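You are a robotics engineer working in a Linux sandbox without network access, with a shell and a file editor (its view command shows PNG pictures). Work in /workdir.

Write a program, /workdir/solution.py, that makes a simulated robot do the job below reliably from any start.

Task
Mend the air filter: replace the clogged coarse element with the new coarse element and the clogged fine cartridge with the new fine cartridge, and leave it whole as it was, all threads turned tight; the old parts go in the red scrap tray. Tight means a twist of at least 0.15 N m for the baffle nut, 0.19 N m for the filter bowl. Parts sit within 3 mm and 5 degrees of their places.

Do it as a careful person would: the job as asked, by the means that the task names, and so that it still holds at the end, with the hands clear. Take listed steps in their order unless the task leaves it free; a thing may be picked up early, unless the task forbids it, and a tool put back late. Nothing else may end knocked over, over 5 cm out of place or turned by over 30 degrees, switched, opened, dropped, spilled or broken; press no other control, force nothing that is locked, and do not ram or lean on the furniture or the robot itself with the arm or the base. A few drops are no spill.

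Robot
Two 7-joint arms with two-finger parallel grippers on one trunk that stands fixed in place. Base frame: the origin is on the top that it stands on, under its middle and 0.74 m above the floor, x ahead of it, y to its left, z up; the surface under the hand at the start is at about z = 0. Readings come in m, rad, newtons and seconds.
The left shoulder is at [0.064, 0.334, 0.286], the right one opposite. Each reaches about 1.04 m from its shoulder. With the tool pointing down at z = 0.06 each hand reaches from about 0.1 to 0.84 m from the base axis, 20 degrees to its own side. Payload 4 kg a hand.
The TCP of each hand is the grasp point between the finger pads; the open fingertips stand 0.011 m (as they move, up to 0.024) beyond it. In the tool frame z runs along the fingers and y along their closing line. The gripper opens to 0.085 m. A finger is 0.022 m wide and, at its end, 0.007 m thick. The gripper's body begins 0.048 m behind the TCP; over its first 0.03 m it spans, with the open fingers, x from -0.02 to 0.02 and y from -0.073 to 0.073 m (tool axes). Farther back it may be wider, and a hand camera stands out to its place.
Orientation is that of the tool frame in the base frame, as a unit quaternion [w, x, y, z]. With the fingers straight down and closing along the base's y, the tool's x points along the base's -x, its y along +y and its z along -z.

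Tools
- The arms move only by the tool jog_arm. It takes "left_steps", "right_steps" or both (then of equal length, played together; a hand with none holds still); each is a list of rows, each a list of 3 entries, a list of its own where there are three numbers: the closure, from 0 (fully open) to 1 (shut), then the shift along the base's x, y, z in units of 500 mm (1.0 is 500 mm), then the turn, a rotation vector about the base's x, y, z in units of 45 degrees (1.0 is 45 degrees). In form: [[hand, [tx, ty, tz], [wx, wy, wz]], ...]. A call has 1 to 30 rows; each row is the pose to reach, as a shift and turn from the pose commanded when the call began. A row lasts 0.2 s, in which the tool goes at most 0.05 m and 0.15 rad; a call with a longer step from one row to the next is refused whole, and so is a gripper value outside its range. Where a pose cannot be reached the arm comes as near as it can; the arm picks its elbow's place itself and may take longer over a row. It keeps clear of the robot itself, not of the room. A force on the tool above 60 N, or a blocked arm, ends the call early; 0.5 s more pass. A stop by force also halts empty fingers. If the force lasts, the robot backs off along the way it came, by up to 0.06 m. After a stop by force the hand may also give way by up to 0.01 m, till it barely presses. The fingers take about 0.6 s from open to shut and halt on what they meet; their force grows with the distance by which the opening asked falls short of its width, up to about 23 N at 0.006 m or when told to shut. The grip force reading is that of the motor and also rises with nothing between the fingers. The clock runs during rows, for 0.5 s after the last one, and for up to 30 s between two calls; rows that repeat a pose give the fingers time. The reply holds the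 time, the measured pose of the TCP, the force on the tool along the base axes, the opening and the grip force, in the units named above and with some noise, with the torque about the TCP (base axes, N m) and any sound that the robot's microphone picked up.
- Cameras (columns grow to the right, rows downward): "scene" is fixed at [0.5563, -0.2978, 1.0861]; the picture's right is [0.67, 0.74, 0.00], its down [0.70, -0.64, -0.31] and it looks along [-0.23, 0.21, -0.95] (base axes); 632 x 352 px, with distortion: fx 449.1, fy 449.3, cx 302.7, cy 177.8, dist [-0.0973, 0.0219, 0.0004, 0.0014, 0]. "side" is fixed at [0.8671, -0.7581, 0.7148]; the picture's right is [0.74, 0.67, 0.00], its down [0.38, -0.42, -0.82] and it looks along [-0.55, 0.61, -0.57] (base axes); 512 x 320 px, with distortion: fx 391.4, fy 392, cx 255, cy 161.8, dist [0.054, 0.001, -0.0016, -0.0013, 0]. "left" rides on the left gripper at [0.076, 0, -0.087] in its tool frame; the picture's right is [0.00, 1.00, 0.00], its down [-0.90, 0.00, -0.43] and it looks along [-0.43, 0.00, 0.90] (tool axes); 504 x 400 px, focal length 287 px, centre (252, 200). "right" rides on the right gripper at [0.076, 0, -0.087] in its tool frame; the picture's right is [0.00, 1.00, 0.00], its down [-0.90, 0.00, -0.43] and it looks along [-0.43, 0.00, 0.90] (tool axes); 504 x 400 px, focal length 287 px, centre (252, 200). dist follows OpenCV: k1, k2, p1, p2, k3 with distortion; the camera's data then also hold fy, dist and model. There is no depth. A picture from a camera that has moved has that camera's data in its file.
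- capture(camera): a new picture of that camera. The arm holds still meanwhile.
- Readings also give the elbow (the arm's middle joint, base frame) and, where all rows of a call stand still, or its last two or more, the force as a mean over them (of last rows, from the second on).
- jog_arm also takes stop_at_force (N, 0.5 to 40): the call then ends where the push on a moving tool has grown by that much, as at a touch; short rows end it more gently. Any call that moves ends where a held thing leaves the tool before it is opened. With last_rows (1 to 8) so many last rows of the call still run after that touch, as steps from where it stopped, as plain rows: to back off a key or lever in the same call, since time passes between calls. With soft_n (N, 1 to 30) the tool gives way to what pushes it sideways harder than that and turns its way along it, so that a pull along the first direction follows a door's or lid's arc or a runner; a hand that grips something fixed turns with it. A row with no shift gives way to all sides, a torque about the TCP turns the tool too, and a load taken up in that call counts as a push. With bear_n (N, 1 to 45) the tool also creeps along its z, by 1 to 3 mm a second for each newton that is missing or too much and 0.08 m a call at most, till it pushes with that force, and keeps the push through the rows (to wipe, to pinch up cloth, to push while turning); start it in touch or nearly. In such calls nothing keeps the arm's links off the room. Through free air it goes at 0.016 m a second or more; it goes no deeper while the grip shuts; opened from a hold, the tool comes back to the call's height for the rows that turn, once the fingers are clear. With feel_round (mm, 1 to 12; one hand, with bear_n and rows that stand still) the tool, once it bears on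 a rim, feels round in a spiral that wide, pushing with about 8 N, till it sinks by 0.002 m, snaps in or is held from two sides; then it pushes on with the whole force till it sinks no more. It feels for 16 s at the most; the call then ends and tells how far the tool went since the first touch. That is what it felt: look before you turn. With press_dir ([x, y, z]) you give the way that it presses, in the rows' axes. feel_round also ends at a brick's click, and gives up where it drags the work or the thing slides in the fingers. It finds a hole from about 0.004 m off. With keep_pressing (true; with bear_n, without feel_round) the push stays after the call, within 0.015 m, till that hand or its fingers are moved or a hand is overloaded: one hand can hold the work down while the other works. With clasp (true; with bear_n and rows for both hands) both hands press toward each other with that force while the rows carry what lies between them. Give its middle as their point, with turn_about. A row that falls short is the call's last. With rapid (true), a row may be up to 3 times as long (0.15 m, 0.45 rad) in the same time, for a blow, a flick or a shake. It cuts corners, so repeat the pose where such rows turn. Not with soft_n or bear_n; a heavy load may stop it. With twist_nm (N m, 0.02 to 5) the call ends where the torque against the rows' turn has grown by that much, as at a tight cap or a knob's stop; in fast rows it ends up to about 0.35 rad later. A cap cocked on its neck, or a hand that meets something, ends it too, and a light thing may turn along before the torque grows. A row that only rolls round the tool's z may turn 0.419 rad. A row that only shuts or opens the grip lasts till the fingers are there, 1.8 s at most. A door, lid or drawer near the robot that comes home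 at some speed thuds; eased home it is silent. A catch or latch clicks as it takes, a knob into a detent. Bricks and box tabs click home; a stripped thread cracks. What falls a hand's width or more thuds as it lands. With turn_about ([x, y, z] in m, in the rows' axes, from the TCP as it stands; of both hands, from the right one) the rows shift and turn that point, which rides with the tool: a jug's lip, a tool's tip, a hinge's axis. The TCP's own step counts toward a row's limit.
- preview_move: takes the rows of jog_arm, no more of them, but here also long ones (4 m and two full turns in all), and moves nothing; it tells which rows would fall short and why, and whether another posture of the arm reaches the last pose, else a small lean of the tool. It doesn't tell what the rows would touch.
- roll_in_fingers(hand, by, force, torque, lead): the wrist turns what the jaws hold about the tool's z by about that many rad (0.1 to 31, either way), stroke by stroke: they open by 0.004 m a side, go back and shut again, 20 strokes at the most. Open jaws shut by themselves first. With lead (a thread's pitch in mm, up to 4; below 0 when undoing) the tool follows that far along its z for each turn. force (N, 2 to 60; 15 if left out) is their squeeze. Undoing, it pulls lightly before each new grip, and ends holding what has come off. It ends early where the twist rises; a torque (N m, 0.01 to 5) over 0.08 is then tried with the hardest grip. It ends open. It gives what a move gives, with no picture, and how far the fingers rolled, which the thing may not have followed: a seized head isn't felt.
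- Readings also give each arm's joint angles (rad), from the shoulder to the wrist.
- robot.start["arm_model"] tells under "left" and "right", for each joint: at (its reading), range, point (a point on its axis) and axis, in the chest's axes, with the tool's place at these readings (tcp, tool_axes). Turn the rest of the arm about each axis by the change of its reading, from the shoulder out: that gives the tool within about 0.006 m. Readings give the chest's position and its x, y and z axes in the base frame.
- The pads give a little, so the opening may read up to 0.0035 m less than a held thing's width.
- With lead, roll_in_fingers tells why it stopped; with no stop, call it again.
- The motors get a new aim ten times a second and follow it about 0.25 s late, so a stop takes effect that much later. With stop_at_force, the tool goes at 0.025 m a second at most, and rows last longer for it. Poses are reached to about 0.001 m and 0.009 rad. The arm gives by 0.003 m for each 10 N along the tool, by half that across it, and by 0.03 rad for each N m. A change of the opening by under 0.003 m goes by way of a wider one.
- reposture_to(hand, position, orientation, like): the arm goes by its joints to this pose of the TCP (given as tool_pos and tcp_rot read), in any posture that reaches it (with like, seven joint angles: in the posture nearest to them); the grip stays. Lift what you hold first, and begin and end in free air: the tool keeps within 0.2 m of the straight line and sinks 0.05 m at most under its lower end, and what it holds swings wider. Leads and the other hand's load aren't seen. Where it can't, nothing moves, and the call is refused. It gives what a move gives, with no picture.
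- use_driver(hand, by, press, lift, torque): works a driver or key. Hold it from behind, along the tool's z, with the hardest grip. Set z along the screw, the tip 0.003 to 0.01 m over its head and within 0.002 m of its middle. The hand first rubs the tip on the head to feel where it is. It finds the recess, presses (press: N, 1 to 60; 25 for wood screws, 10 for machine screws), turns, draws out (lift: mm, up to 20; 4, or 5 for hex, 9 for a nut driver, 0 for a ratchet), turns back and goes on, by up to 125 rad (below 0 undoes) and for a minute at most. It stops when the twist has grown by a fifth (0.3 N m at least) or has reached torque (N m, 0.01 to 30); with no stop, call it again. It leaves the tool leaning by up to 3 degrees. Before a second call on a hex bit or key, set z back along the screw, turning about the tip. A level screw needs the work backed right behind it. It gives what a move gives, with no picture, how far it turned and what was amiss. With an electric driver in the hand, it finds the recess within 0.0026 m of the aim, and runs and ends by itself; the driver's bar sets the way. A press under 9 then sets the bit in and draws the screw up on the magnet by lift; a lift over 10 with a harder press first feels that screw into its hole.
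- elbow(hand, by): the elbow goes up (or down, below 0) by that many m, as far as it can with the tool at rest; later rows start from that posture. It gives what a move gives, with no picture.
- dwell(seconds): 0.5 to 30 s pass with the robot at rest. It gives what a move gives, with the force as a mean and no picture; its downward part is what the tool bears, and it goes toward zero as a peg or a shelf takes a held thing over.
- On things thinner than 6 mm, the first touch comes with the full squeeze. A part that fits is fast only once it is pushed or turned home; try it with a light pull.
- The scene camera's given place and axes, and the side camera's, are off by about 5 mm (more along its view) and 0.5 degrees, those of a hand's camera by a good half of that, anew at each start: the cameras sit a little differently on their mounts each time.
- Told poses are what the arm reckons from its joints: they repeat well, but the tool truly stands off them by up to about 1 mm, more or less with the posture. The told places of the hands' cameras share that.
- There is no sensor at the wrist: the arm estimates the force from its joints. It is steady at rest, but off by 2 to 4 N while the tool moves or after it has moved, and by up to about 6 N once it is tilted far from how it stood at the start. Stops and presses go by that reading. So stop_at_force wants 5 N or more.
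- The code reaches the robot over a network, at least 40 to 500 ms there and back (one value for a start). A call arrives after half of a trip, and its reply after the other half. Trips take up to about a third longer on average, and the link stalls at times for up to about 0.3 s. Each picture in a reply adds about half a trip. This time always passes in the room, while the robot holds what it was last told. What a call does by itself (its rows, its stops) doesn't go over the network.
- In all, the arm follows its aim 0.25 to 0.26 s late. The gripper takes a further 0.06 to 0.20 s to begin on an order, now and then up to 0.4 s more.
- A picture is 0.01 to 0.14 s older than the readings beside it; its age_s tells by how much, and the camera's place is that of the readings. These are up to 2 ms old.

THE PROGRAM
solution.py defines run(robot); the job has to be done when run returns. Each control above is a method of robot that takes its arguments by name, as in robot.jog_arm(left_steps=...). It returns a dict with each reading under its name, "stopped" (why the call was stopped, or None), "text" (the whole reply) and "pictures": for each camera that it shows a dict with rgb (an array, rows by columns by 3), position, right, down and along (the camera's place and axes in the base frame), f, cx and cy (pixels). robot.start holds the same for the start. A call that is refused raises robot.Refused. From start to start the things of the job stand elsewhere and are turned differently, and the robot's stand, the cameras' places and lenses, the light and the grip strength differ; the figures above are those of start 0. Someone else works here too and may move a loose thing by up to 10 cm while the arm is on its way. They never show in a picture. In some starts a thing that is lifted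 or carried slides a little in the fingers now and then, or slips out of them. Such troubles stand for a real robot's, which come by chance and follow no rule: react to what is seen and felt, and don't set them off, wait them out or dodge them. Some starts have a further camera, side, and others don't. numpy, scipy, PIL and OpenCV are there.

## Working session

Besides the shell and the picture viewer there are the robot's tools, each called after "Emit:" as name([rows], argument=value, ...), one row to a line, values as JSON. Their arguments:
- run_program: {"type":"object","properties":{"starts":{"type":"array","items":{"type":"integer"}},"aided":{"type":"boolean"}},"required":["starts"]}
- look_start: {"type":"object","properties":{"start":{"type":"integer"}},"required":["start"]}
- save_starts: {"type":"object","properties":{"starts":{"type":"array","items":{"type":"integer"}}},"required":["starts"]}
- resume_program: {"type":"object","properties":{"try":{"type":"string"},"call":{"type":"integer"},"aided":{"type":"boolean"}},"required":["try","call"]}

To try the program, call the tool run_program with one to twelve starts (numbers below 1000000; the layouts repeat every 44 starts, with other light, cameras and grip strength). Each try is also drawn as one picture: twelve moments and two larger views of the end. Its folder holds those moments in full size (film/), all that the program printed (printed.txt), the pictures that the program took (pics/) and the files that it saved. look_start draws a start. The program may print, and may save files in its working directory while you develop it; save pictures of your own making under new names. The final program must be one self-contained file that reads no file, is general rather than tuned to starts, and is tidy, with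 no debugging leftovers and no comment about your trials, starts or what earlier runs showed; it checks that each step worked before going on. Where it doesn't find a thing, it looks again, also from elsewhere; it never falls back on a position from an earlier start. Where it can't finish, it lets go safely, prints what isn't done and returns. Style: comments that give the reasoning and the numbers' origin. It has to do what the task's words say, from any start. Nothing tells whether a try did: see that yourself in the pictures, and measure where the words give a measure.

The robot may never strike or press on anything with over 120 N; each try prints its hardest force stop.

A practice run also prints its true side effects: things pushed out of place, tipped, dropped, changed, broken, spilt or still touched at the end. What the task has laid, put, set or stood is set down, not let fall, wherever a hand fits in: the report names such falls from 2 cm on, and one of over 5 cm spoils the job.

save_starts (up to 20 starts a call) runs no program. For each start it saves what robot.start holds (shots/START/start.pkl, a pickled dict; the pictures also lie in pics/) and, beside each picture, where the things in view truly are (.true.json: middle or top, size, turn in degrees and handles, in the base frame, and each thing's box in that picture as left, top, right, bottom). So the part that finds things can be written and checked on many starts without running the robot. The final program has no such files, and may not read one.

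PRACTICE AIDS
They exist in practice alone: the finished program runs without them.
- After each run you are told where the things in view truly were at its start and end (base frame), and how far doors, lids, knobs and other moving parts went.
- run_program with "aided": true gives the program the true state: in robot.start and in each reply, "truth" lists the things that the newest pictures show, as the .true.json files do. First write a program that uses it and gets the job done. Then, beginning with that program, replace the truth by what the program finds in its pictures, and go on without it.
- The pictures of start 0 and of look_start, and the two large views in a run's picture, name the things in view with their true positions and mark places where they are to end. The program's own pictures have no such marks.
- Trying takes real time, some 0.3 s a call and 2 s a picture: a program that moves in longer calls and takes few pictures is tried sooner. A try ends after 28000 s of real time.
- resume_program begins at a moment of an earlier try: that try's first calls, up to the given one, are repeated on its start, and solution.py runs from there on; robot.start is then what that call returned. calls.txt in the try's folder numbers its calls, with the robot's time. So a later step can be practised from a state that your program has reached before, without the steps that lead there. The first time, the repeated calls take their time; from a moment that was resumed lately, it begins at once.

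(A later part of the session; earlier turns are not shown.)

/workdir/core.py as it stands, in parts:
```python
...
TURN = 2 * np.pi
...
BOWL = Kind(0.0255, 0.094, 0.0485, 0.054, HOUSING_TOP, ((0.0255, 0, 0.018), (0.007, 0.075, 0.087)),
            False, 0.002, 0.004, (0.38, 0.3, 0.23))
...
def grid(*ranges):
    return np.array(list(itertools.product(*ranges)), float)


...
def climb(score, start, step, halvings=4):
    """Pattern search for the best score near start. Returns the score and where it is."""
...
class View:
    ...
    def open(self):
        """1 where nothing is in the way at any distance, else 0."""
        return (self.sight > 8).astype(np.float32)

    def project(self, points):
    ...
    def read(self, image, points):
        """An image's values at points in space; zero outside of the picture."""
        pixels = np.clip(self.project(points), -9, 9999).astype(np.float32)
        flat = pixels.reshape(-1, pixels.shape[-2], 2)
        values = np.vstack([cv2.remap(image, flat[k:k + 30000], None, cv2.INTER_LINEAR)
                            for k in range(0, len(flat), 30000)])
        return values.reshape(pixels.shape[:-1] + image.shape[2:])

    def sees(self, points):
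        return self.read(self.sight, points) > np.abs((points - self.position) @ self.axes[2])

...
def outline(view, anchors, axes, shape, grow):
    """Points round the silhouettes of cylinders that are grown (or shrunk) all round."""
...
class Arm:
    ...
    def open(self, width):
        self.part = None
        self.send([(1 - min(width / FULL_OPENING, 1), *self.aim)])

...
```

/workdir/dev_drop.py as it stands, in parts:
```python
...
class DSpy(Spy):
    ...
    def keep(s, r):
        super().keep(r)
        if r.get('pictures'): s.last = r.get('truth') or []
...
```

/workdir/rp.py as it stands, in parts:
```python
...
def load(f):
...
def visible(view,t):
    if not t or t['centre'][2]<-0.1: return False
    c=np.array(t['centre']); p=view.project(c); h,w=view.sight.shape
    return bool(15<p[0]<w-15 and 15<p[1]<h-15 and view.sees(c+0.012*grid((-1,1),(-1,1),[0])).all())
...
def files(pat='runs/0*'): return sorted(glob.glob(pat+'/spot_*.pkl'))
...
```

Emit:
run_program(starts=[2210,2211,2215,2216,2218,2219,2220,2224], aided=true)

```text
start 2210: the program ran to its end; ended at 1067 s after 490 calls; force stops 0; side effects: none; picture: runs/033_start2210/film.png
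truly, at the start (base frame, m): new coarse element middle [0.105, 0.089, 0.017], turned -35.0 degrees; new fine cartridge middle [0.002, 0.146, 0.028], turned 89.0 degrees; baffle nut middle [0.2, 0.082, 0.102], turned -90.0 degrees; filter bowl middle [0.2, 0.082, 0.109], turned -90.0 degrees; filter bowl middle [0.2, -0.022, 0.109], turned -90.0 degrees; clogged coarse element middle [0.2, 0.082, 0.079], turned -90.0 degrees; clogged fine cartridge middle [0.2, -0.022, 0.09], turned -90.0 degrees; red scrap tray top [0.205, -0.23, 0.004], turned -90.0 degrees; filter leaflet middle [0.49, -0.062, 0.133], turned -102.0 degrees; red scrap tray middle [0.205, -0.23, 0.018], turned -90.0 degrees
truly, at the end (base frame, m): new coarse element middle [0.105, 0.089, 0.017], turned -35.0 degrees; new fine cartridge middle [0.002, 0.146, 0.028], turned 89.0 degrees; baffle nut middle [0.2, 0.082, 0.102], turned -90.0 degrees; filter bowl middle [0.196, 0.184, 0.028], turned 14.0 degrees; filter bowl middle [0.2, -0.022, 0.109], turned -90.0 degrees; clogged coarse element middle [0.2, 0.082, 0.079], turned -90.0 degrees; clogged fine cartridge middle [0.2, -0.022, 0.09], turned -90.0 degrees; red scrap tray top [0.205, -0.23, 0.004], turned -90.0 degrees; parts bin middle [0.6, 0.49, 0.063], turned -87.0 degrees
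[110] the coarse filter's bowl is nowhere to be seen; [213] the fingers shut to 0.031 m, not on the coarse filter's bowl; [302] the coarse filter's bowl is nowhere to be seen; [393] the coarse filter's bowl is nowhere to be seen; [490] the coarse filter's bowl is nowhere to be seen; 20 D 16 D 207 D 86 D FAIL600

start 2211: the program ran to its end; ended at 562 s after 270 calls; force stops 0; side effects: none; picture: runs/033_start2211/film.png
truly, at the start (base frame, m): new coarse element middle [0.497, -0.24, 0.017], turned 164.0 degrees; new fine cartridge middle [0.111, -0.045, 0.028], turned -153.0 degrees; baffle nut middle [0.318, -0.1, 0.102], turned 0.0 degrees; filter bowl middle [0.318, -0.1, 0.109], turned 0.0 degrees; filter bowl middle [0.422, -0.1, 0.109], turned 0.0 degrees; clogged coarse element middle [0.318, -0.1, 0.079], turned 0.0 degrees; clogged fine cartridge middle [0.422, -0.1, 0.09], turned 0.0 degrees; red scrap tray top [0.63, -0.095, 0.004], turned 0.0 degrees; filter leaflet middle [0.442, 0.173, 0.133], turned 16.0 degrees; red scrap tray middle [0.63, -0.095, 0.018], turned 0.0 degrees
truly, at the end (base frame, m): new coarse element middle [0.497, -0.24, 0.017], turned 164.0 degrees; new fine cartridge middle [0.111, -0.045, 0.028], turned -153.0 degrees; baffle nut middle [0.318, -0.1, 0.102], turned 0.0 degrees; filter bowl middle [0.318, -0.1, 0.109], turned 0.0 degrees; filter bowl middle [0.243, -0.411, 0.024], turned -9.0 degrees; clogged coarse element middle [0.318, -0.1, 0.079], turned 0.0 degrees; clogged fine cartridge middle [0.422, -0.1, 0.09], turned 0.0 degrees; red scrap tray top [0.63, -0.095, 0.004], turned 0.0 degrees; filter leaflet middle [0.442, 0.173, 0.133], turned 16.0 degrees
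[94] the fine filter's bowl is nowhere to be seen; [151] the fine filter's bowl is nowhere to be seen; [209] the fine filter's bowl is nowhere to be seen; [270] the fine filter's bowl is nowhere to be seen; 17 D FAIL426

start 2215: the program ran to its end; ended at 698 s after 307 calls; force stops 0; side effects: fl scrap was pushed out of place; fl scrap was dropped, not set down; picture: runs/033_start2215/film.png
truly, at the start (base frame, m): new coarse element middle [0.229, 0.331, 0.017], turned 14.0 degrees; new fine cartridge middle [0.097, 0.096, 0.028], turned -141.0 degrees; baffle nut middle [0.2, 0.132, 0.102], turned -90.0 degrees; filter bowl middle [0.2, 0.132, 0.109], turned -90.0 degrees; filter bowl middle [0.2, 0.028, 0.109], turned -90.0 degrees; clogged coarse element middle [0.2, 0.132, 0.079], turned -90.0 degrees; clogged fine cartridge middle [0.2, 0.028, 0.09], turned -90.0 degrees; red scrap tray top [0.205, -0.18, 0.004], turned -90.0 degrees; filter leaflet middle [0.499, 0.182, 0.133], turned -86.0 degrees; red scrap tray middle [0.205, -0.18, 0.018], turned -90.0 degrees
truly, at the end (base frame, m): new coarse element middle [0.229, 0.331, 0.017], turned 14.0 degrees; new fine cartridge middle [0.097, 0.096, 0.028], turned -141.0 degrees; baffle nut middle [0.2, 0.132, 0.102], turned -90.0 degrees; filter bowl middle [0.2, 0.132, 0.109], turned -90.0 degrees; filter bowl middle [0.195, -0.106, 0.025], turned 1.0 degrees; clogged coarse element middle [0.2, 0.132, 0.079], turned -90.0 degrees; clogged fine cartridge middle [0.2, 0.028, 0.09], turned -82.0 degrees; red scrap tray top [0.113, -0.183, 0.004], turned -56.0 degrees; red scrap tray middle [0.113, -0.183, 0.018], turned -56.0 degrees; filter leaflet middle [0.5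, 0.182, 0.133], turned -85.0 degrees
S [286] the fingers shut to 0.028 m, not on the fine filter's bowl; [292] the fingers shut to 0.028 m, not on the fine filter's bowl; [298] the fingers shut to 0.028 m, not on the fine filter's bowl; [304] the fingers shut to 0.028 m, not on the fine filter's bowl; 15 D 159 D 84 D 64 D 20 D 130 D FAIL49

start 2216: the program ran to its end; ended at 766 s after 345 calls; force stops 0; side effects: fl bowl0 on the floor; picture: runs/033_start2216/film.png
truly, at the start (base frame, m): new coarse element middle [0.259, -0.229, 0.017], turned 135.0 degrees; new fine cartridge middle [0.262, -0.388, 0.028], turned -74.0 degrees; baffle nut middle [0.15, -0.232, 0.102], turned 90.0 degrees; filter bowl middle [0.15, -0.232, 0.109], turned 90.0 degrees; filter bowl middle [0.15, -0.128, 0.109], turned 90.0 degrees; clogged coarse element middle [0.15, -0.232, 0.079], turned 90.0 degrees; clogged fine cartridge middle [0.15, -0.128, 0.09], turned 90.0 degrees; red scrap tray top [0.145, 0.08, 0.004], turned 90.0 degrees
truly, at the end (base frame, m): new coarse element middle [0.27, -0.246, 0.017], turned 109.0 degrees; new fine cartridge middle [0.262, -0.388, 0.028], turned -74.0 degrees; baffle nut middle [0.15, -0.232, 0.102], turned 90.0 degrees; filter bowl middle [0.426, -0.137, -0.715], turned 178.0 degrees; filter bowl middle [0.15, -0.128, 0.109], turned 90.0 degrees; clogged coarse element middle [0.15, -0.232, 0.079], turned 90.0 degrees; clogged fine cartridge middle [0.15, -0.128, 0.09], turned 90.0 degrees; red scrap tray top [0.145, 0.08, 0.004], turned 90.0 degrees; parts bin middle [-0.25, -0.64, 0.063], turned 93.0 degrees; filter leaflet middle [-0.13, -0.298, 0.133], turned 83.0 degrees; red scrap tray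 middle [0.145, 0.08, 0.018], turned 90.0 degrees
[157] the coarse filter's bowl is nowhere to be seen; [218] the coarse filter's bowl is nowhere to be seen; [284] the coarse filter's bowl is nowhere to be seen; [345] the coarse filter's bowl is nowhere to be seen; 14 D 54 17 D FAIL530

start 2218: the program ran to its end; ended at 585 s after 268 calls; force stops 0; side effects: none; picture: runs/033_start2218/film.png
truly, at the start (base frame, m): new coarse element middle [0.378, -0.15, 0.017], turned 79.0 degrees; new fine cartridge middle [0.104, 0.184, 0.028], turned -83.0 degrees; baffle nut middle [0.2, -0.118, 0.102], turned -90.0 degrees; filter bowl middle [0.2, -0.118, 0.109], turned -90.0 degrees; filter bowl middle [0.2, -0.222, 0.109], turned -90.0 degrees; clogged coarse element middle [0.2, -0.118, 0.079], turned -90.0 degrees; clogged fine cartridge middle [0.2, -0.222, 0.09], turned -90.0 degrees; red scrap tray top [0.205, -0.43, 0.004], turned -90.0 degrees; filter leaflet middle [0.524, -0.088, 0.133], turned -95.0 degrees; red scrap tray middle [0.205, -0.43, 0.018], turned -90.0 degrees
truly, at the end (base frame, m): new coarse element middle [0.378, -0.15, 0.017], turned 79.0 degrees; new fine cartridge middle [0.104, 0.184, 0.028], turned -83.0 degrees; baffle nut middle [0.2, -0.118, 0.102], turned -90.0 degrees; filter bowl middle [0.241, 0.06, 0.047], turned 55.0 degrees; filter bowl middle [0.2, -0.222, 0.109], turned -90.0 degrees; clogged coarse element middle [0.2, -0.118, 0.079], turned -90.0 degrees; clogged fine cartridge middle [0.2, -0.222, 0.09], turned -90.0 degrees; red scrap tray top [0.205, -0.43, 0.004], turned -90.0 degrees; filter leaflet middle [0.524, -0.088, 0.133], turned -95.0 degrees
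17 D 19 15 D 88 14 D 98 D 19 D 88 D 24

start 2219: the program ran to its end; ended at 688 s after 321 calls; force stops 0; side effects: none; picture: runs/033_start2219/film.png
truly, at the start (base frame, m): new coarse element middle [0.102, -0.23, 0.017], turned 138.0 degrees; new fine cartridge middle [0.158, 0.182, 0.028], turned 166.0 degrees; baffle nut middle [0.2, -0.118, 0.102], turned -90.0 degrees; filter bowl middle [0.2, -0.118, 0.109], turned -90.0 degrees; filter bowl middle [0.2, -0.222, 0.109], turned -90.0 degrees; clogged coarse element middle [0.2, -0.118, 0.079], turned -90.0 degrees; clogged fine cartridge middle [0.2, -0.222, 0.09], turned -90.0 degrees; red scrap tray top [0.205, -0.43, 0.004], turned -90.0 degrees; filter leaflet middle [0.476, -0.159, 0.133], turned -103.0 degrees; red scrap tray middle [0.205, -0.43, 0.018], turned -90.0 degrees
truly, at the end (base frame, m): new coarse element middle [0.102, -0.23, 0.017], turned 138.0 degrees; new fine cartridge middle [0.158, 0.182, 0.028], turned 166.0 degrees; baffle nut middle [0.2, -0.118, 0.102], turned -90.0 degrees; filter bowl middle [0.209, -0.024, 0.028], turned 38.0 degrees; filter bowl middle [0.2, -0.222, 0.109], turned -90.0 degrees; clogged coarse element middle [0.2, -0.118, 0.079], turned -90.0 degrees; clogged fine cartridge middle [0.2, -0.222, 0.09], turned -90.0 degrees; red scrap tray top [0.205, -0.43, 0.004], turned -90.0 degrees; filter leaflet middle [0.476, -0.159, 0.133], turned -103.0 degrees; parts bin middle [0.6, 0.29, 0.063], turned -87.0 degrees
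[120] the coarse filter's bowl is nowhere to be seen; [186] the coarse filter's bowl is nowhere to be seen; [268] the coarse filter's bowl is nowhere to be seen; [321] the coarse filter's bowl is nowhere to be seen; 17 D FAIL579

start 2220: the program ran to its end; ended at 685 s after 292 calls; force stops 0; side effects: none; picture: runs/033_start2220/film.png
truly, at the start (base frame, m): new coarse element middle [0.12, -0.072, 0.017], turned 119.0 degrees; new fine cartridge middle [0.346, -0.211, 0.028], turned 169.0 degrees; baffle nut middle [0.318, -0.1, 0.102], turned 0.0 degrees; filter bowl middle [0.318, -0.1, 0.109], turned 0.0 degrees; filter bowl middle [0.422, -0.1, 0.109], turned 0.0 degrees; clogged coarse element middle [0.318, -0.1, 0.079], turned 0.0 degrees; clogged fine cartridge middle [0.422, -0.1, 0.09], turned 0.0 degrees; red scrap tray top [0.63, -0.095, 0.004], turned 0.0 degrees; filter leaflet middle [0.321, 0.125, 0.133], turned 0.0 degrees
truly, at the end (base frame, m): new coarse element middle [0.12, -0.072, 0.017], turned 119.0 degrees; new fine cartridge middle [0.346, -0.211, 0.028], turned 169.0 degrees; baffle nut middle [0.318, -0.1, 0.102], turned 0.0 degrees; filter bowl middle [0.403, -0.393, 0.024], turned 0.0 degrees; filter bowl middle [0.422, -0.1, 0.109], turned 0.0 degrees; clogged coarse element middle [0.318, -0.1, 0.079], turned 0.0 degrees; clogged fine cartridge middle [0.422, -0.1, 0.09], turned 0.0 degrees; red scrap tray top [0.63, -0.095, 0.004], turned 0.0 degrees; parts bin middle [-0.09, 0.3, 0.063], turned 3.0 degrees
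[136] the coarse filter's bowl is nowhere to be seen; [195] the coarse filter's bowl is nowhere to be seen; [239] the coarse filter's bowl is nowhere to be seen; [292] the coarse filter's bowl is nowhere to be seen; 16 D 22 20 D FAIL489

start 2224: the program ran to its end; ended at 227 s after 92 calls; force stops 0; side effects: fl scrap was pushed out of place; picture: runs/033_start2224/film.png
truly, at the start (base frame, m): new coarse element middle [0.183, 0.238, 0.017], turned 71.0 degrees; new fine cartridge middle [0.054, 0.128, 0.028], turned 41.0 degrees; baffle nut middle [0.2, 0.082, 0.102], turned -90.0 degrees; filter bowl middle [0.2, 0.082, 0.109], turned -90.0 degrees; filter bowl middle [0.2, -0.022, 0.109], turned -90.0 degrees; clogged coarse element middle [0.2, 0.082, 0.079], turned -90.0 degrees; clogged fine cartridge middle [0.2, -0.022, 0.09], turned -90.0 degrees; red scrap tray top [0.205, -0.23, 0.004], turned -90.0 degrees; filter leaflet middle [0.455, 0.067, 0.133], turned -69.0 degrees; red scrap tray middle [0.205, -0.23, 0.018], turned -90.0 degrees
truly, at the end (base frame, m): new coarse element middle [0.183, 0.238, 0.017], turned 71.0 degrees; new fine cartridge middle [0.054, 0.128, 0.028], turned 41.0 degrees; baffle nut middle [0.2, 0.082, 0.102], turned -90.0 degrees; filter bowl middle [0.36, -0.32, 0.025], turned -162.0 degrees; filter bowl middle [0.2, -0.022, 0.109], turned -90.0 degrees; clogged coarse element middle [0.2, 0.082, 0.079], turned -90.0 degrees; clogged fine cartridge middle [0.2, -0.022, 0.09], turned -90.0 degrees; red scrap tray top [0.424, -0.221, 0.004], turned 112.0 degrees; red scrap tray middle [0.424, -0.221, 0.018], turned 112.0 degrees; filter leaflet middle [0.511, 0.093, 0.133],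 turned -60.0 degrees
[65] something is under the coarse filter's bowl; [71] something is under the coarse filter's bowl; [77] something is under the coarse filter's bowl; [83] something is under the coarse filter's bowl; 17 D FAIL84
```

```bash
cd /workdir; awk '/DROP/{p=1} p' runs/033_start2224/log.txt | cut -c1-175 | head -60
```

```text
DROP coarse filter's bowl [0.264 0.036 0.182]
SETBACK the coarse filter's bowl slipped out of the fingers
RECOVER
 40  122.3 recover<recover<_run_code<_run_module_as_main dwell {'seconds': 2}
 41  123.5 jog_arm<open<recover<recover r p(0.2636 0.0362 0.1818) y-0.83 tl0.004 o0.0508 F(0 -2 0) T0.07 q3 0.05 q7 1.27 n1
 42  125.2 jog_arm<feel_to<back_out<recover r p(0.2634 0.0363 0.2105) y-0.83 tl0.004 o0.0508 F(0 -1 0) T0.07 q3 0.05 q7 1.27 n1
STEP get ["coarse filter's bowl"]
 43  125.2 capture<look<tour<seek capture {'camera': 'right'}
   SPOT coarse filter's bowl right False False true ([0.294, -0.162, 0.025], 92) err False
 44  125.2 capture<look<tour<seek capture {'camera': 'scene'}
   SPOT coarse filter's bowl scene [ 0.296 -0.161  0.026] [-0.09  1.    0.  ] true ([0.294, -0.162, 0.025], 92) err [2. 1. 0.]
 45  130.4 jog_arm<drive<go<travel r p(0.2560 -0.1613 0.1604) y-2.35 tl0.007 o0.0508 F(-1 -1 0) T0.04 q3 0.35 q7 0.16 n16
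 46  130.4 capture<look<inspect<seek capture {'camera': 'right'}
   SPOT coarse filter's bowl right [ 0.292 -0.16   0.026] [-0.04  1.    0.  ] true ([0.294, -0.162, 0.025], 92) err [-2.  2.  0.]
 47  131.8 jog_arm<open<approach<fetch l p(-0.0486 0.7359 0.4393) y-2.91 tl0.000 o0.0705 F(0 -1 0) T-0.01 q3 0.07 q7 1.62 n1
 48  135.5 jog_arm<drive<go<make_way r p(0.2327 -0.4295 0.4398) y2.61 tl0.003 o0.0508 F(-1 0 3) T-0.03 q3 0.58 q7 -0.46 n14
 49  140.5 jog_arm<drive<go<travel l p(0.5613 0.3991 0.3595) y-2.23 tl0.365 o0.0705 F(-1 1 -2) T-0.05 q3 -0.26 q7 -0.61 n21
 50  145.2 jog_arm<drive<go<travel l p(0.2820 -0.1932 0.2053) y-1.55 tl0.662 o0.0705 F(1 2 -2) T-0.11 q3 -0.56 q7 -2.21 n21
 51  146.2 jog_arm<drive<go<travel l p(0.2928 -0.1697 0.1345) y-1.53 tl0.606 o0.0705 F(-0 3 0) T-0.12 q3 -0.50 q7 -2.17 n2
 52  146.2 capture<look<look_around<fetch capture {'camera': 'left'}
   SPOT coarse filter's bowl left [ 0.293 -0.155  0.026] [-0.03  1.    0.  ] true ([0.294, -0.162, 0.025], 92) err [-1.  7.  0.]
 53  150.4 drive<go<travel<approach l:repo p(0.2938 -0.1644 0.1349) y-1.54 tl0.600 o0.0705 F(1 1 -2) T-0.17 q3 -0.02 q7 -1.35
 54  151.2 jog_arm<glide<drive<go l p(0.2940 -0.1642 0.1347) y-1.54 tl0.602 o0.0705 F(2 2 -3) T-0.29 q3 -0.03 q7 -1.33 n1
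 55  155.5 jog_arm<feel_to<descend<grasp l p(0.2928 -0.1645 0.0394) y-1.54 tl0.600 o0.0705 F(0 1 -0) T-0.04 q3 0.07 q7 -0.58 n3
 56  161.1 jog_arm<shut<grasp<fetch l p(0.2925 -0.1644 0.0398) y-1.54 tl0.601 o0.0516 F(-0 1 -1) T-0.16 q3 0.06 q7 -0.59 n1
 57  162.5 jog_arm<glide<grasp<fetch l p(0.2935 -0.1642 0.0993) y-1.55 tl0.596 o0.0519 F(1 2 -4) T-0.19 q3 -0.10 q7 -1.01 n4
 58  167.5 jog_arm<drive<go<travel l p(0.4059 -0.1736 0.1277) y3.13 tl0.741 o0.0536 F(-3 3 -0) T-0.14 q3 -0.13 q7 -0.33 n21
 59  170.6 jog_arm<drive<go<travel l p(0.3734 -0.2476 0.1040) y1.96 tl0.965 o0.0516 F(-2 1 2) T-0.07 q3 -0.17 q7 0.10 n13
 60  171.4 jog_arm<glide<drive<go l p(0.3748 -0.2462 0.1014) y1.97 tl0.964 o0.0516 F(-2 1 -0) T0.02 q3 -0.17 q7 0.10 n1
 61  172.3 jog_arm<glide<drive<go l p(0.3747 -0.2467 0.1017) y1.97 tl0.973 o0.0516 F(-2 3 -1) T0.00 q3 -0.17 q7 0.10 n1
 62  172.3 capture<look<look_around<set_down capture {'camera': 'left'}
 63  173.4 jog_arm<drive<go<travel l p(0.3744 -0.2470 0.1023) y1.98 tl0.976 o0.0516 F(-1 2 -2) T-0.09 q3 -0.18 q7 0.10 n1
 64  176.2 jog_arm<feel_to<probe<lower l p(0.3751 -0.2468 0.0570) y1.97 tl0.976 o0.0516 F(0 4 1) T-0.32 q3 -0.16 q7 0.12 n4 STOP stopped in row 3 (left hand): the force on the
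 65  177.4 jog_arm<feel_to<probe<lower l p(0.3748 -0.2466 0.0567) y1.97 tl0.976 o0.0516 F(-1 4 -1) T-0.08 q3 -0.16 q7 0.13 n2 STOP stopped in row 1 (left hand): the force on t
SETBACK something is under the coarse filter's bowl
RECOVER
 66  181.6 jog_arm<feel_to<back_out<recover l p(0.3751 -0.2474 0.1468) y1.97 tl0.976 o0.0516 F(-1 3 -3) T-0.28 q3 -0.20 q7 0.10 n5
 67  183.1 jog_arm<drive<go<travel l p(0.3541 -0.2069 0.1020) y1.95 tl0.970 o0.0516 F(-1 1 -5) T0.05 q3 -0.18 q7 0.13 n4
 68  183.1 capture<look<look_around<set_down capture {'camera': 'left'}
 69  184.1 jog_arm<drive<go<travel l p(0.3545 -0.2071 0.1025) y1.95 tl0.970 o0.0516 F(-2 2 -4) T-0.03 q3 -0.18 q7 0.13 n1
 70  187.0 jog_arm<feel_to<probe<lower l p(0.3552 -0.2073 0.0569) y1.96 tl0.972 o0.0516 F(-2 4 -1) T-0.02 q3 -0.17 q7 0.15 n4 STOP stopped in row 3 (left hand): the force on t
 71  188.2 jog_arm<feel_to<probe<lower l p(0.3544 -0.2067 0.0566) y1.96 tl0.977 o0.0516 F(-1 4 -2) T-0.14 q3 -0.17 q7 0.15 n2 STOP stopped in row 1 (left hand): the force on t
SETBACK something is under the coarse filter's bowl
RECOVER
 72  192.3 jog_arm<feel_to<back_out<recover l p(0.3544 -0.2069 0.1466) y1.96 tl0.972 o0.0516 F(-2 4 -5) T-0.17 q3 -0.21 q7 0.11 n5
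 73  194.1 jog_arm<drive<go<travel l p(0.3347 -0.1272 0.1025) y1.97 tl0.963 o0.0516 F(-1 3 -4) T-0.12 q3 -0.18 q7 0.15 n5
 74  194.1 capture<look<look_around<set_down capture {'camera': 'left'}
 75  195.1 jog_arm<drive<go<travel l p(0.3347 -0.1276 0.1028) y1.97 tl0.964 o0.0516 F(-1 3 -4) T-0.10 q3 -0.18 q7 0.15 n1
 76  197.9 jog_arm<feel_to<probe<lower l p(0.3342 -0.1274 0.0567) y1.97 tl0.959 o0.0516 F(-0 2 -1) T-0.13 q3 -0.17 q7 0.20 n4 STOP stopped in row 3 (left hand): the force on t
 77  199.0 jog_arm<feel_to<probe<lower l p(0.3341 -0.1272 0.0565) y1.97 tl0.962 o0.0516 F(-2 1 -1) T0.19 q3 -0.17 q7 0.20 n2 STOP stopped in row 1 (left hand): the force on th
SETBACK something is under the coarse filter's bowl
RECOVER
 78  203.2 jog_arm<feel_to<back_out<recover l p(0.3342 -0.1274 0.1466) y1.97 tl0.963 o0.0516 F(1 3 -3) T-0.43 q3 -0.23 q7 0.12 n5
 79  204.7 jog_arm<drive<go<travel l p(0.3539 -0.1670 0.1019) y1.96 tl0.968 o0.0516 F(0 3 -4) T-0.23 q3 -0.21 q7 0.15 n4
 80  204.7 capture<look<look_around<set_down capture {'camera': 'left'}
 81  205.7 jog_arm<drive<go<travel l p(0.3548 -0.1670 0.1029) y1.96 tl0.970 o0.0516 F(0 3 -3) T-0.31 q3 -0.21 q7 0.15 n1
 82  208.7 jog_arm<feel_to<probe<lower l p(0.3549 -0.1672 0.0564) y1.96 tl0.969 o0.0516 F(-1 4 -1) T-0.09 q3 -0.19 q7 0.18 n4 STOP stopped in row 3 (left hand): the force on t
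 83  209.8 jog_arm<feel_to<probe<lower l p(0.3547 -0.1670 0.0562) y1.96 tl0.972 o0.0516 F(-0 3 -2) T-0.22 q3 -0.19 q7 0.18 n2 STOP stopped in row 1 (left hand): the force on t
SETBACK something is under the coarse filter's bowl
STEP withdraw []
```

```bash
cd /workdir; python rp.py 'runs/033*'; python - <<'E'
import pickle,collections
res=pickle.load(open('/tmp/rp.pkl','rb')); c=collections.Counter(); keep=[]
for r in res:
    k=(r[0].split('/')[1],r[4],r[1] in('left','right')); c[k]+=1
    if r[4]!='FN' or c[k]<=(6 if k[2] else 2): keep.append(r)
pickle.dump(keep,open('/tmp/rp.pkl','wb'))
E
python rv.py FN all
```

```text
('bowl', 'fixed') {'TP': 12, 'FN': 172, 'FP': 29, 'TN': 102}
('bowl', 'hand') {'TN': 204, 'FN': 125, 'TP': 61, 'FP': 16}
37
```

View /workdir/v/m.png

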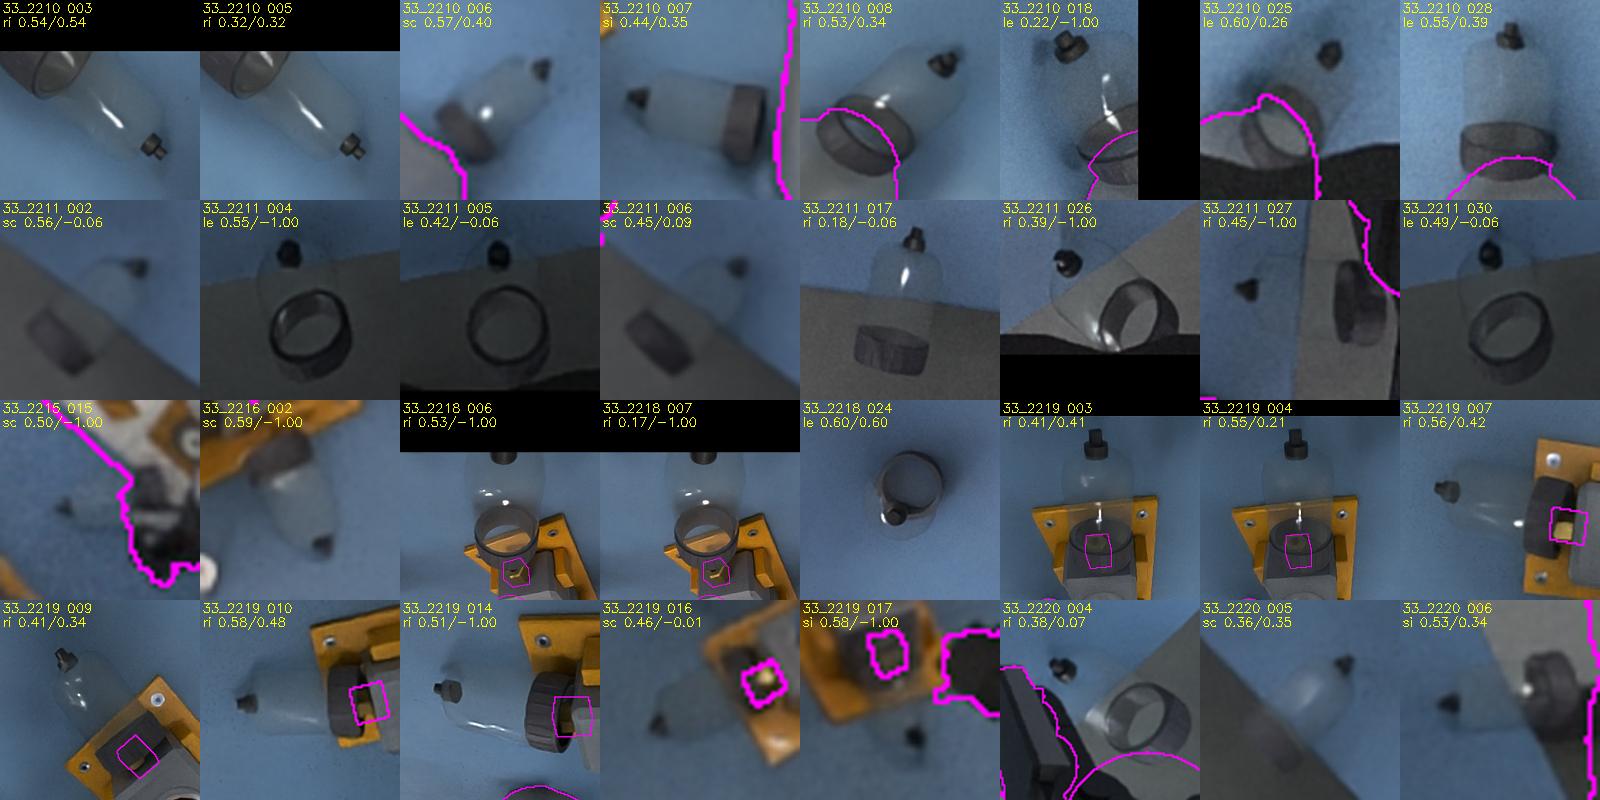

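```bash
cd /workdir; python - <<'E'
import rp,pickle,numpy as np,cv2
for f in ['runs/033_start2219/spot_010.pkl','runs/033_start2211/spot_017.pkl','runs/033_start2210/spot_028.pkl']:
    job,part,view,d,t=rp.load(f); print(t)
T=[]
for f in ['runs/033_start2219/spot_010.pkl','runs/033_start2219/spot_003.pkl','runs/033_start2211/spot_017.pkl','runs/033_start2210/spot_028.pkl']:
    job,part,view,d,t=rp.load(f); c=np.array(t['centre']); p=view.project(c); s=int(0.06*view.focal[0]/np.linalg.norm(c-view.position))
    img=cv2.copyMakeBorder(d['picture']['rgb'][...,::-1],400,400,400,400,0); x,y=p.astype(int)+400
    T.append(np.clip(1.5*cv2.resize(img[y-s:y+s,x-s:x+s],(400,400),interpolation=cv2.INTER_CUBIC),0,255).astype(np.uint8))
cv2.imwrite('v/m.png',np.hstack(T))
E
```

```text
{'name': 'filter bowl', 'centre': [0.209, -0.024, 0.028], 'size': [0.052, 0.051, 0.094], 'yaw': 38.0, 'tilt': 102, 'foot_top_z': [-0.012, 0.068]}
{'name': 'filter bowl', 'centre': [0.243, -0.411, 0.024], 'size': [0.052, 0.051, 0.094], 'yaw': -9.0, 'tilt': 90, 'foot_top_z': [-0.01, 0.058]}
{'name': 'filter bowl', 'centre': [0.137, 0.256, 0.025], 'size': [0.052, 0.051, 0.094], 'yaw': -135.0, 'tilt': 92, 'foot_top_z': [-0.01, 0.061]}
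```

View /workdir/v/m.png

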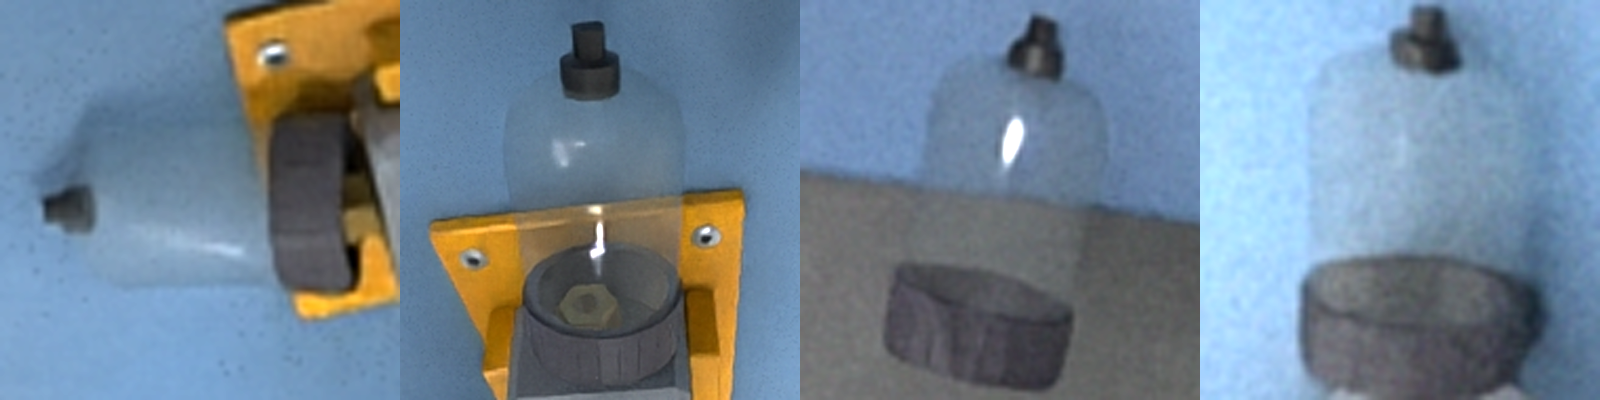

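```bash
cd /workdir; cat > t_bowl.py <<'E'
"""features at true bowl poses"""
import rp,pickle,collections,multiprocessing
from rp import *
from core import *
SH=((0.007,0.079,0.087),(0.0255,0,0.018),(0.0235,0.02,0.06))
def feats(view,foot,axis,band,shape=SH):
    L=np.dstack([view.logs,view.colours['dark']]); out=[]
    for pc in shape:
        i,o=(outline(view,foot,axis,[pc],g) for g in(-band,band)); ch=view.read(L,i)-view.read(L,o); s=view.sees(o)
        out.append((ch,s,view.read(L,i)))
    return out
def sc(view,foot,axis,band,shape=SH[:2]):
    return sum(np.where(s,0.4*ch[...,3]+0.6*np.tanh(np.linalg.norm(ch[...,:3],axis=-1)/0.35),0.3).mean(1) for ch,s,_ in feats(view,foot,axis,band,shape))/2
def pose(P,t):
    tl=np.radians(t['tilt']); a=np.column_stack([np.sin(tl)*np.cos(P[:,2]),np.sin(tl)*np.sin(P[:,2]),np.full(len(P),np.cos(tl))])
    return np.array(t['centre'])+np.c_[P[:,:2],0*P[:,0]]-0.047*a,a
def one(f):
    job,part,view,d,t=load(f)
    if part.kind is not BOWL or not visible(view,t): return None
    band=max(0.0012,1.4*np.linalg.norm(t['centre']-view.position)/view.focal[0]); r=0.006 if d['camera'] in('left','right') else 0.012
    P=grid(np.linspace(-r,r,5),np.linspace(-r,r,5),np.arange(72)*TURN/72 if t['tilt']>5 else [0])
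    v,p=climb(lambda P:sc(view,*pose(P,t),band),P[np.argmax(sc(view,*pose(P,t),max(band,.003)))],(.002,.002,.04),2)
    return f,d['camera'],tuple(t['centre'])+(t['tilt'],),v,p
if __name__=='__main__':
    with multiprocessing.Pool(2) as P: res=[r for r in P.map(one,files()) if r]
    G=collections.defaultdict(list)
    for r in res: G[(r[0].split('/')[1],r[2])].append(r)
    out={}
    for k,rs in G.items():
        h=max(rs,key=lambda r:r[3]+0.1*(r[1] in('left','right')))[4][2]; agree=np.mean([np.cos(r[4][2]-h)>0.95 for r in rs])
        print(k[0][-4:],k[1],len(rs),'h %.2f agree %.2f'%(h%TURN,agree),'best %.2f med %.2f'%(max(r[3] for r in rs),np.median([r[3] for r in rs])))
        out[k]=h
    pickle.dump(out,open('/tmp/heads.pkl','wb'))
E
python t_bowl.py
```

```text
2201 (0.466, -0.612, 0.025, 92) 11 h 0.37 agree 1.00 best 0.90 med 0.88
2202 (0.041, 0.159, 0.047, 0) 3 h 0.00 agree 1.00 best 0.79 med 0.71
2204 (0.364, -0.124, 0.047, 0) 2 h 0.00 agree 1.00 best 0.70 med 0.70
2204 (0.392, -0.072, 0.047, 0) 1 h 0.00 agree 1.00 best 0.58 med 0.58
2204 (0.395, -0.066, 0.047, 0) 3 h 0.00 agree 1.00 best 0.84 med 0.79
2206 (0.335, 0.159, 0.025, 92) 4 h 4.82 agree 1.00 best 0.92 med 0.75
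2210 (0.137, 0.256, 0.025, 92) 24 h 5.51 agree 1.00 best 0.89 med 0.84
2210 (0.197, 0.224, 0.025, 92) 3 h 2.03 agree 1.00 best 0.84 med 0.82
2210 (0.196, 0.184, 0.028, 101) 107 h 1.58 agree 1.00 best 0.96 med 0.84
2211 (0.243, -0.411, 0.024, 90) 41 h 1.41 agree 1.00 best 0.78 med 0.73
2215 (0.265, -0.072, 0.025, 92) 3 h 3.10 agree 1.00 best 0.84 med 0.78
2215 (0.075, -0.033, 0.025, 92) 2 h 3.70 agree 1.00 best 0.89 med 0.82
2215 (0.344, 0.077, 0.025, 92) 4 h 2.86 agree 1.00 best 0.87 med 0.79
2215 (0.359, 0.094, 0.025, 92) 4 h 2.62 agree 1.00 best 0.92 med 0.81
2215 (0.369, -0.133, 0.047, 0) 3 h 0.00 agree 1.00 best 0.82 med 0.69
2215 (0.362, -0.13, 0.025, 92) 5 h 5.16 agree 1.00 best 0.93 med 0.79
2216 (0.253, -0.142, 0.025, 92) 4 h 6.24 agree 1.00 best 0.95 med 0.86
2218 (0.205, 0.036, 0.047, 0) 3 h 0.00 agree 1.00 best 0.74 med 0.61
2218 (0.229, 0.012, 0.025, 92) 7 h 1.11 agree 1.00 best 0.90 med 0.79
2218 (0.21, 0.003, 0.025, 92) 3 h 1.57 agree 1.00 best 0.87 med 0.68
2218 (0.369, 0.08, 0.047, 0) 3 h 0.00 agree 1.00 best 0.74 med 0.72
2218 (0.329, -0.008, 0.025, 92) 3 h 0.86 agree 1.00 best 0.85 med 0.71
2218 (0.282, 0.098, 0.047, 0) 5 h 0.00 agree 1.00 best 0.95 med 0.71
2219 (0.209, -0.024, 0.028, 102) 105 h 1.46 agree 0.98 best 0.92 med 0.87
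2220 (0.455, -0.261, 0.047, 0) 3 h 0.00 agree 1.00 best 0.74 med 0.62
2220 (0.403, -0.393, 0.024, 90) 61 h 1.57 agree 0.98 best 0.86 med 0.72
2224 (0.294, -0.162, 0.025, 92) 3 h 1.62 agree 1.00 best 0.89 med 0.82
```

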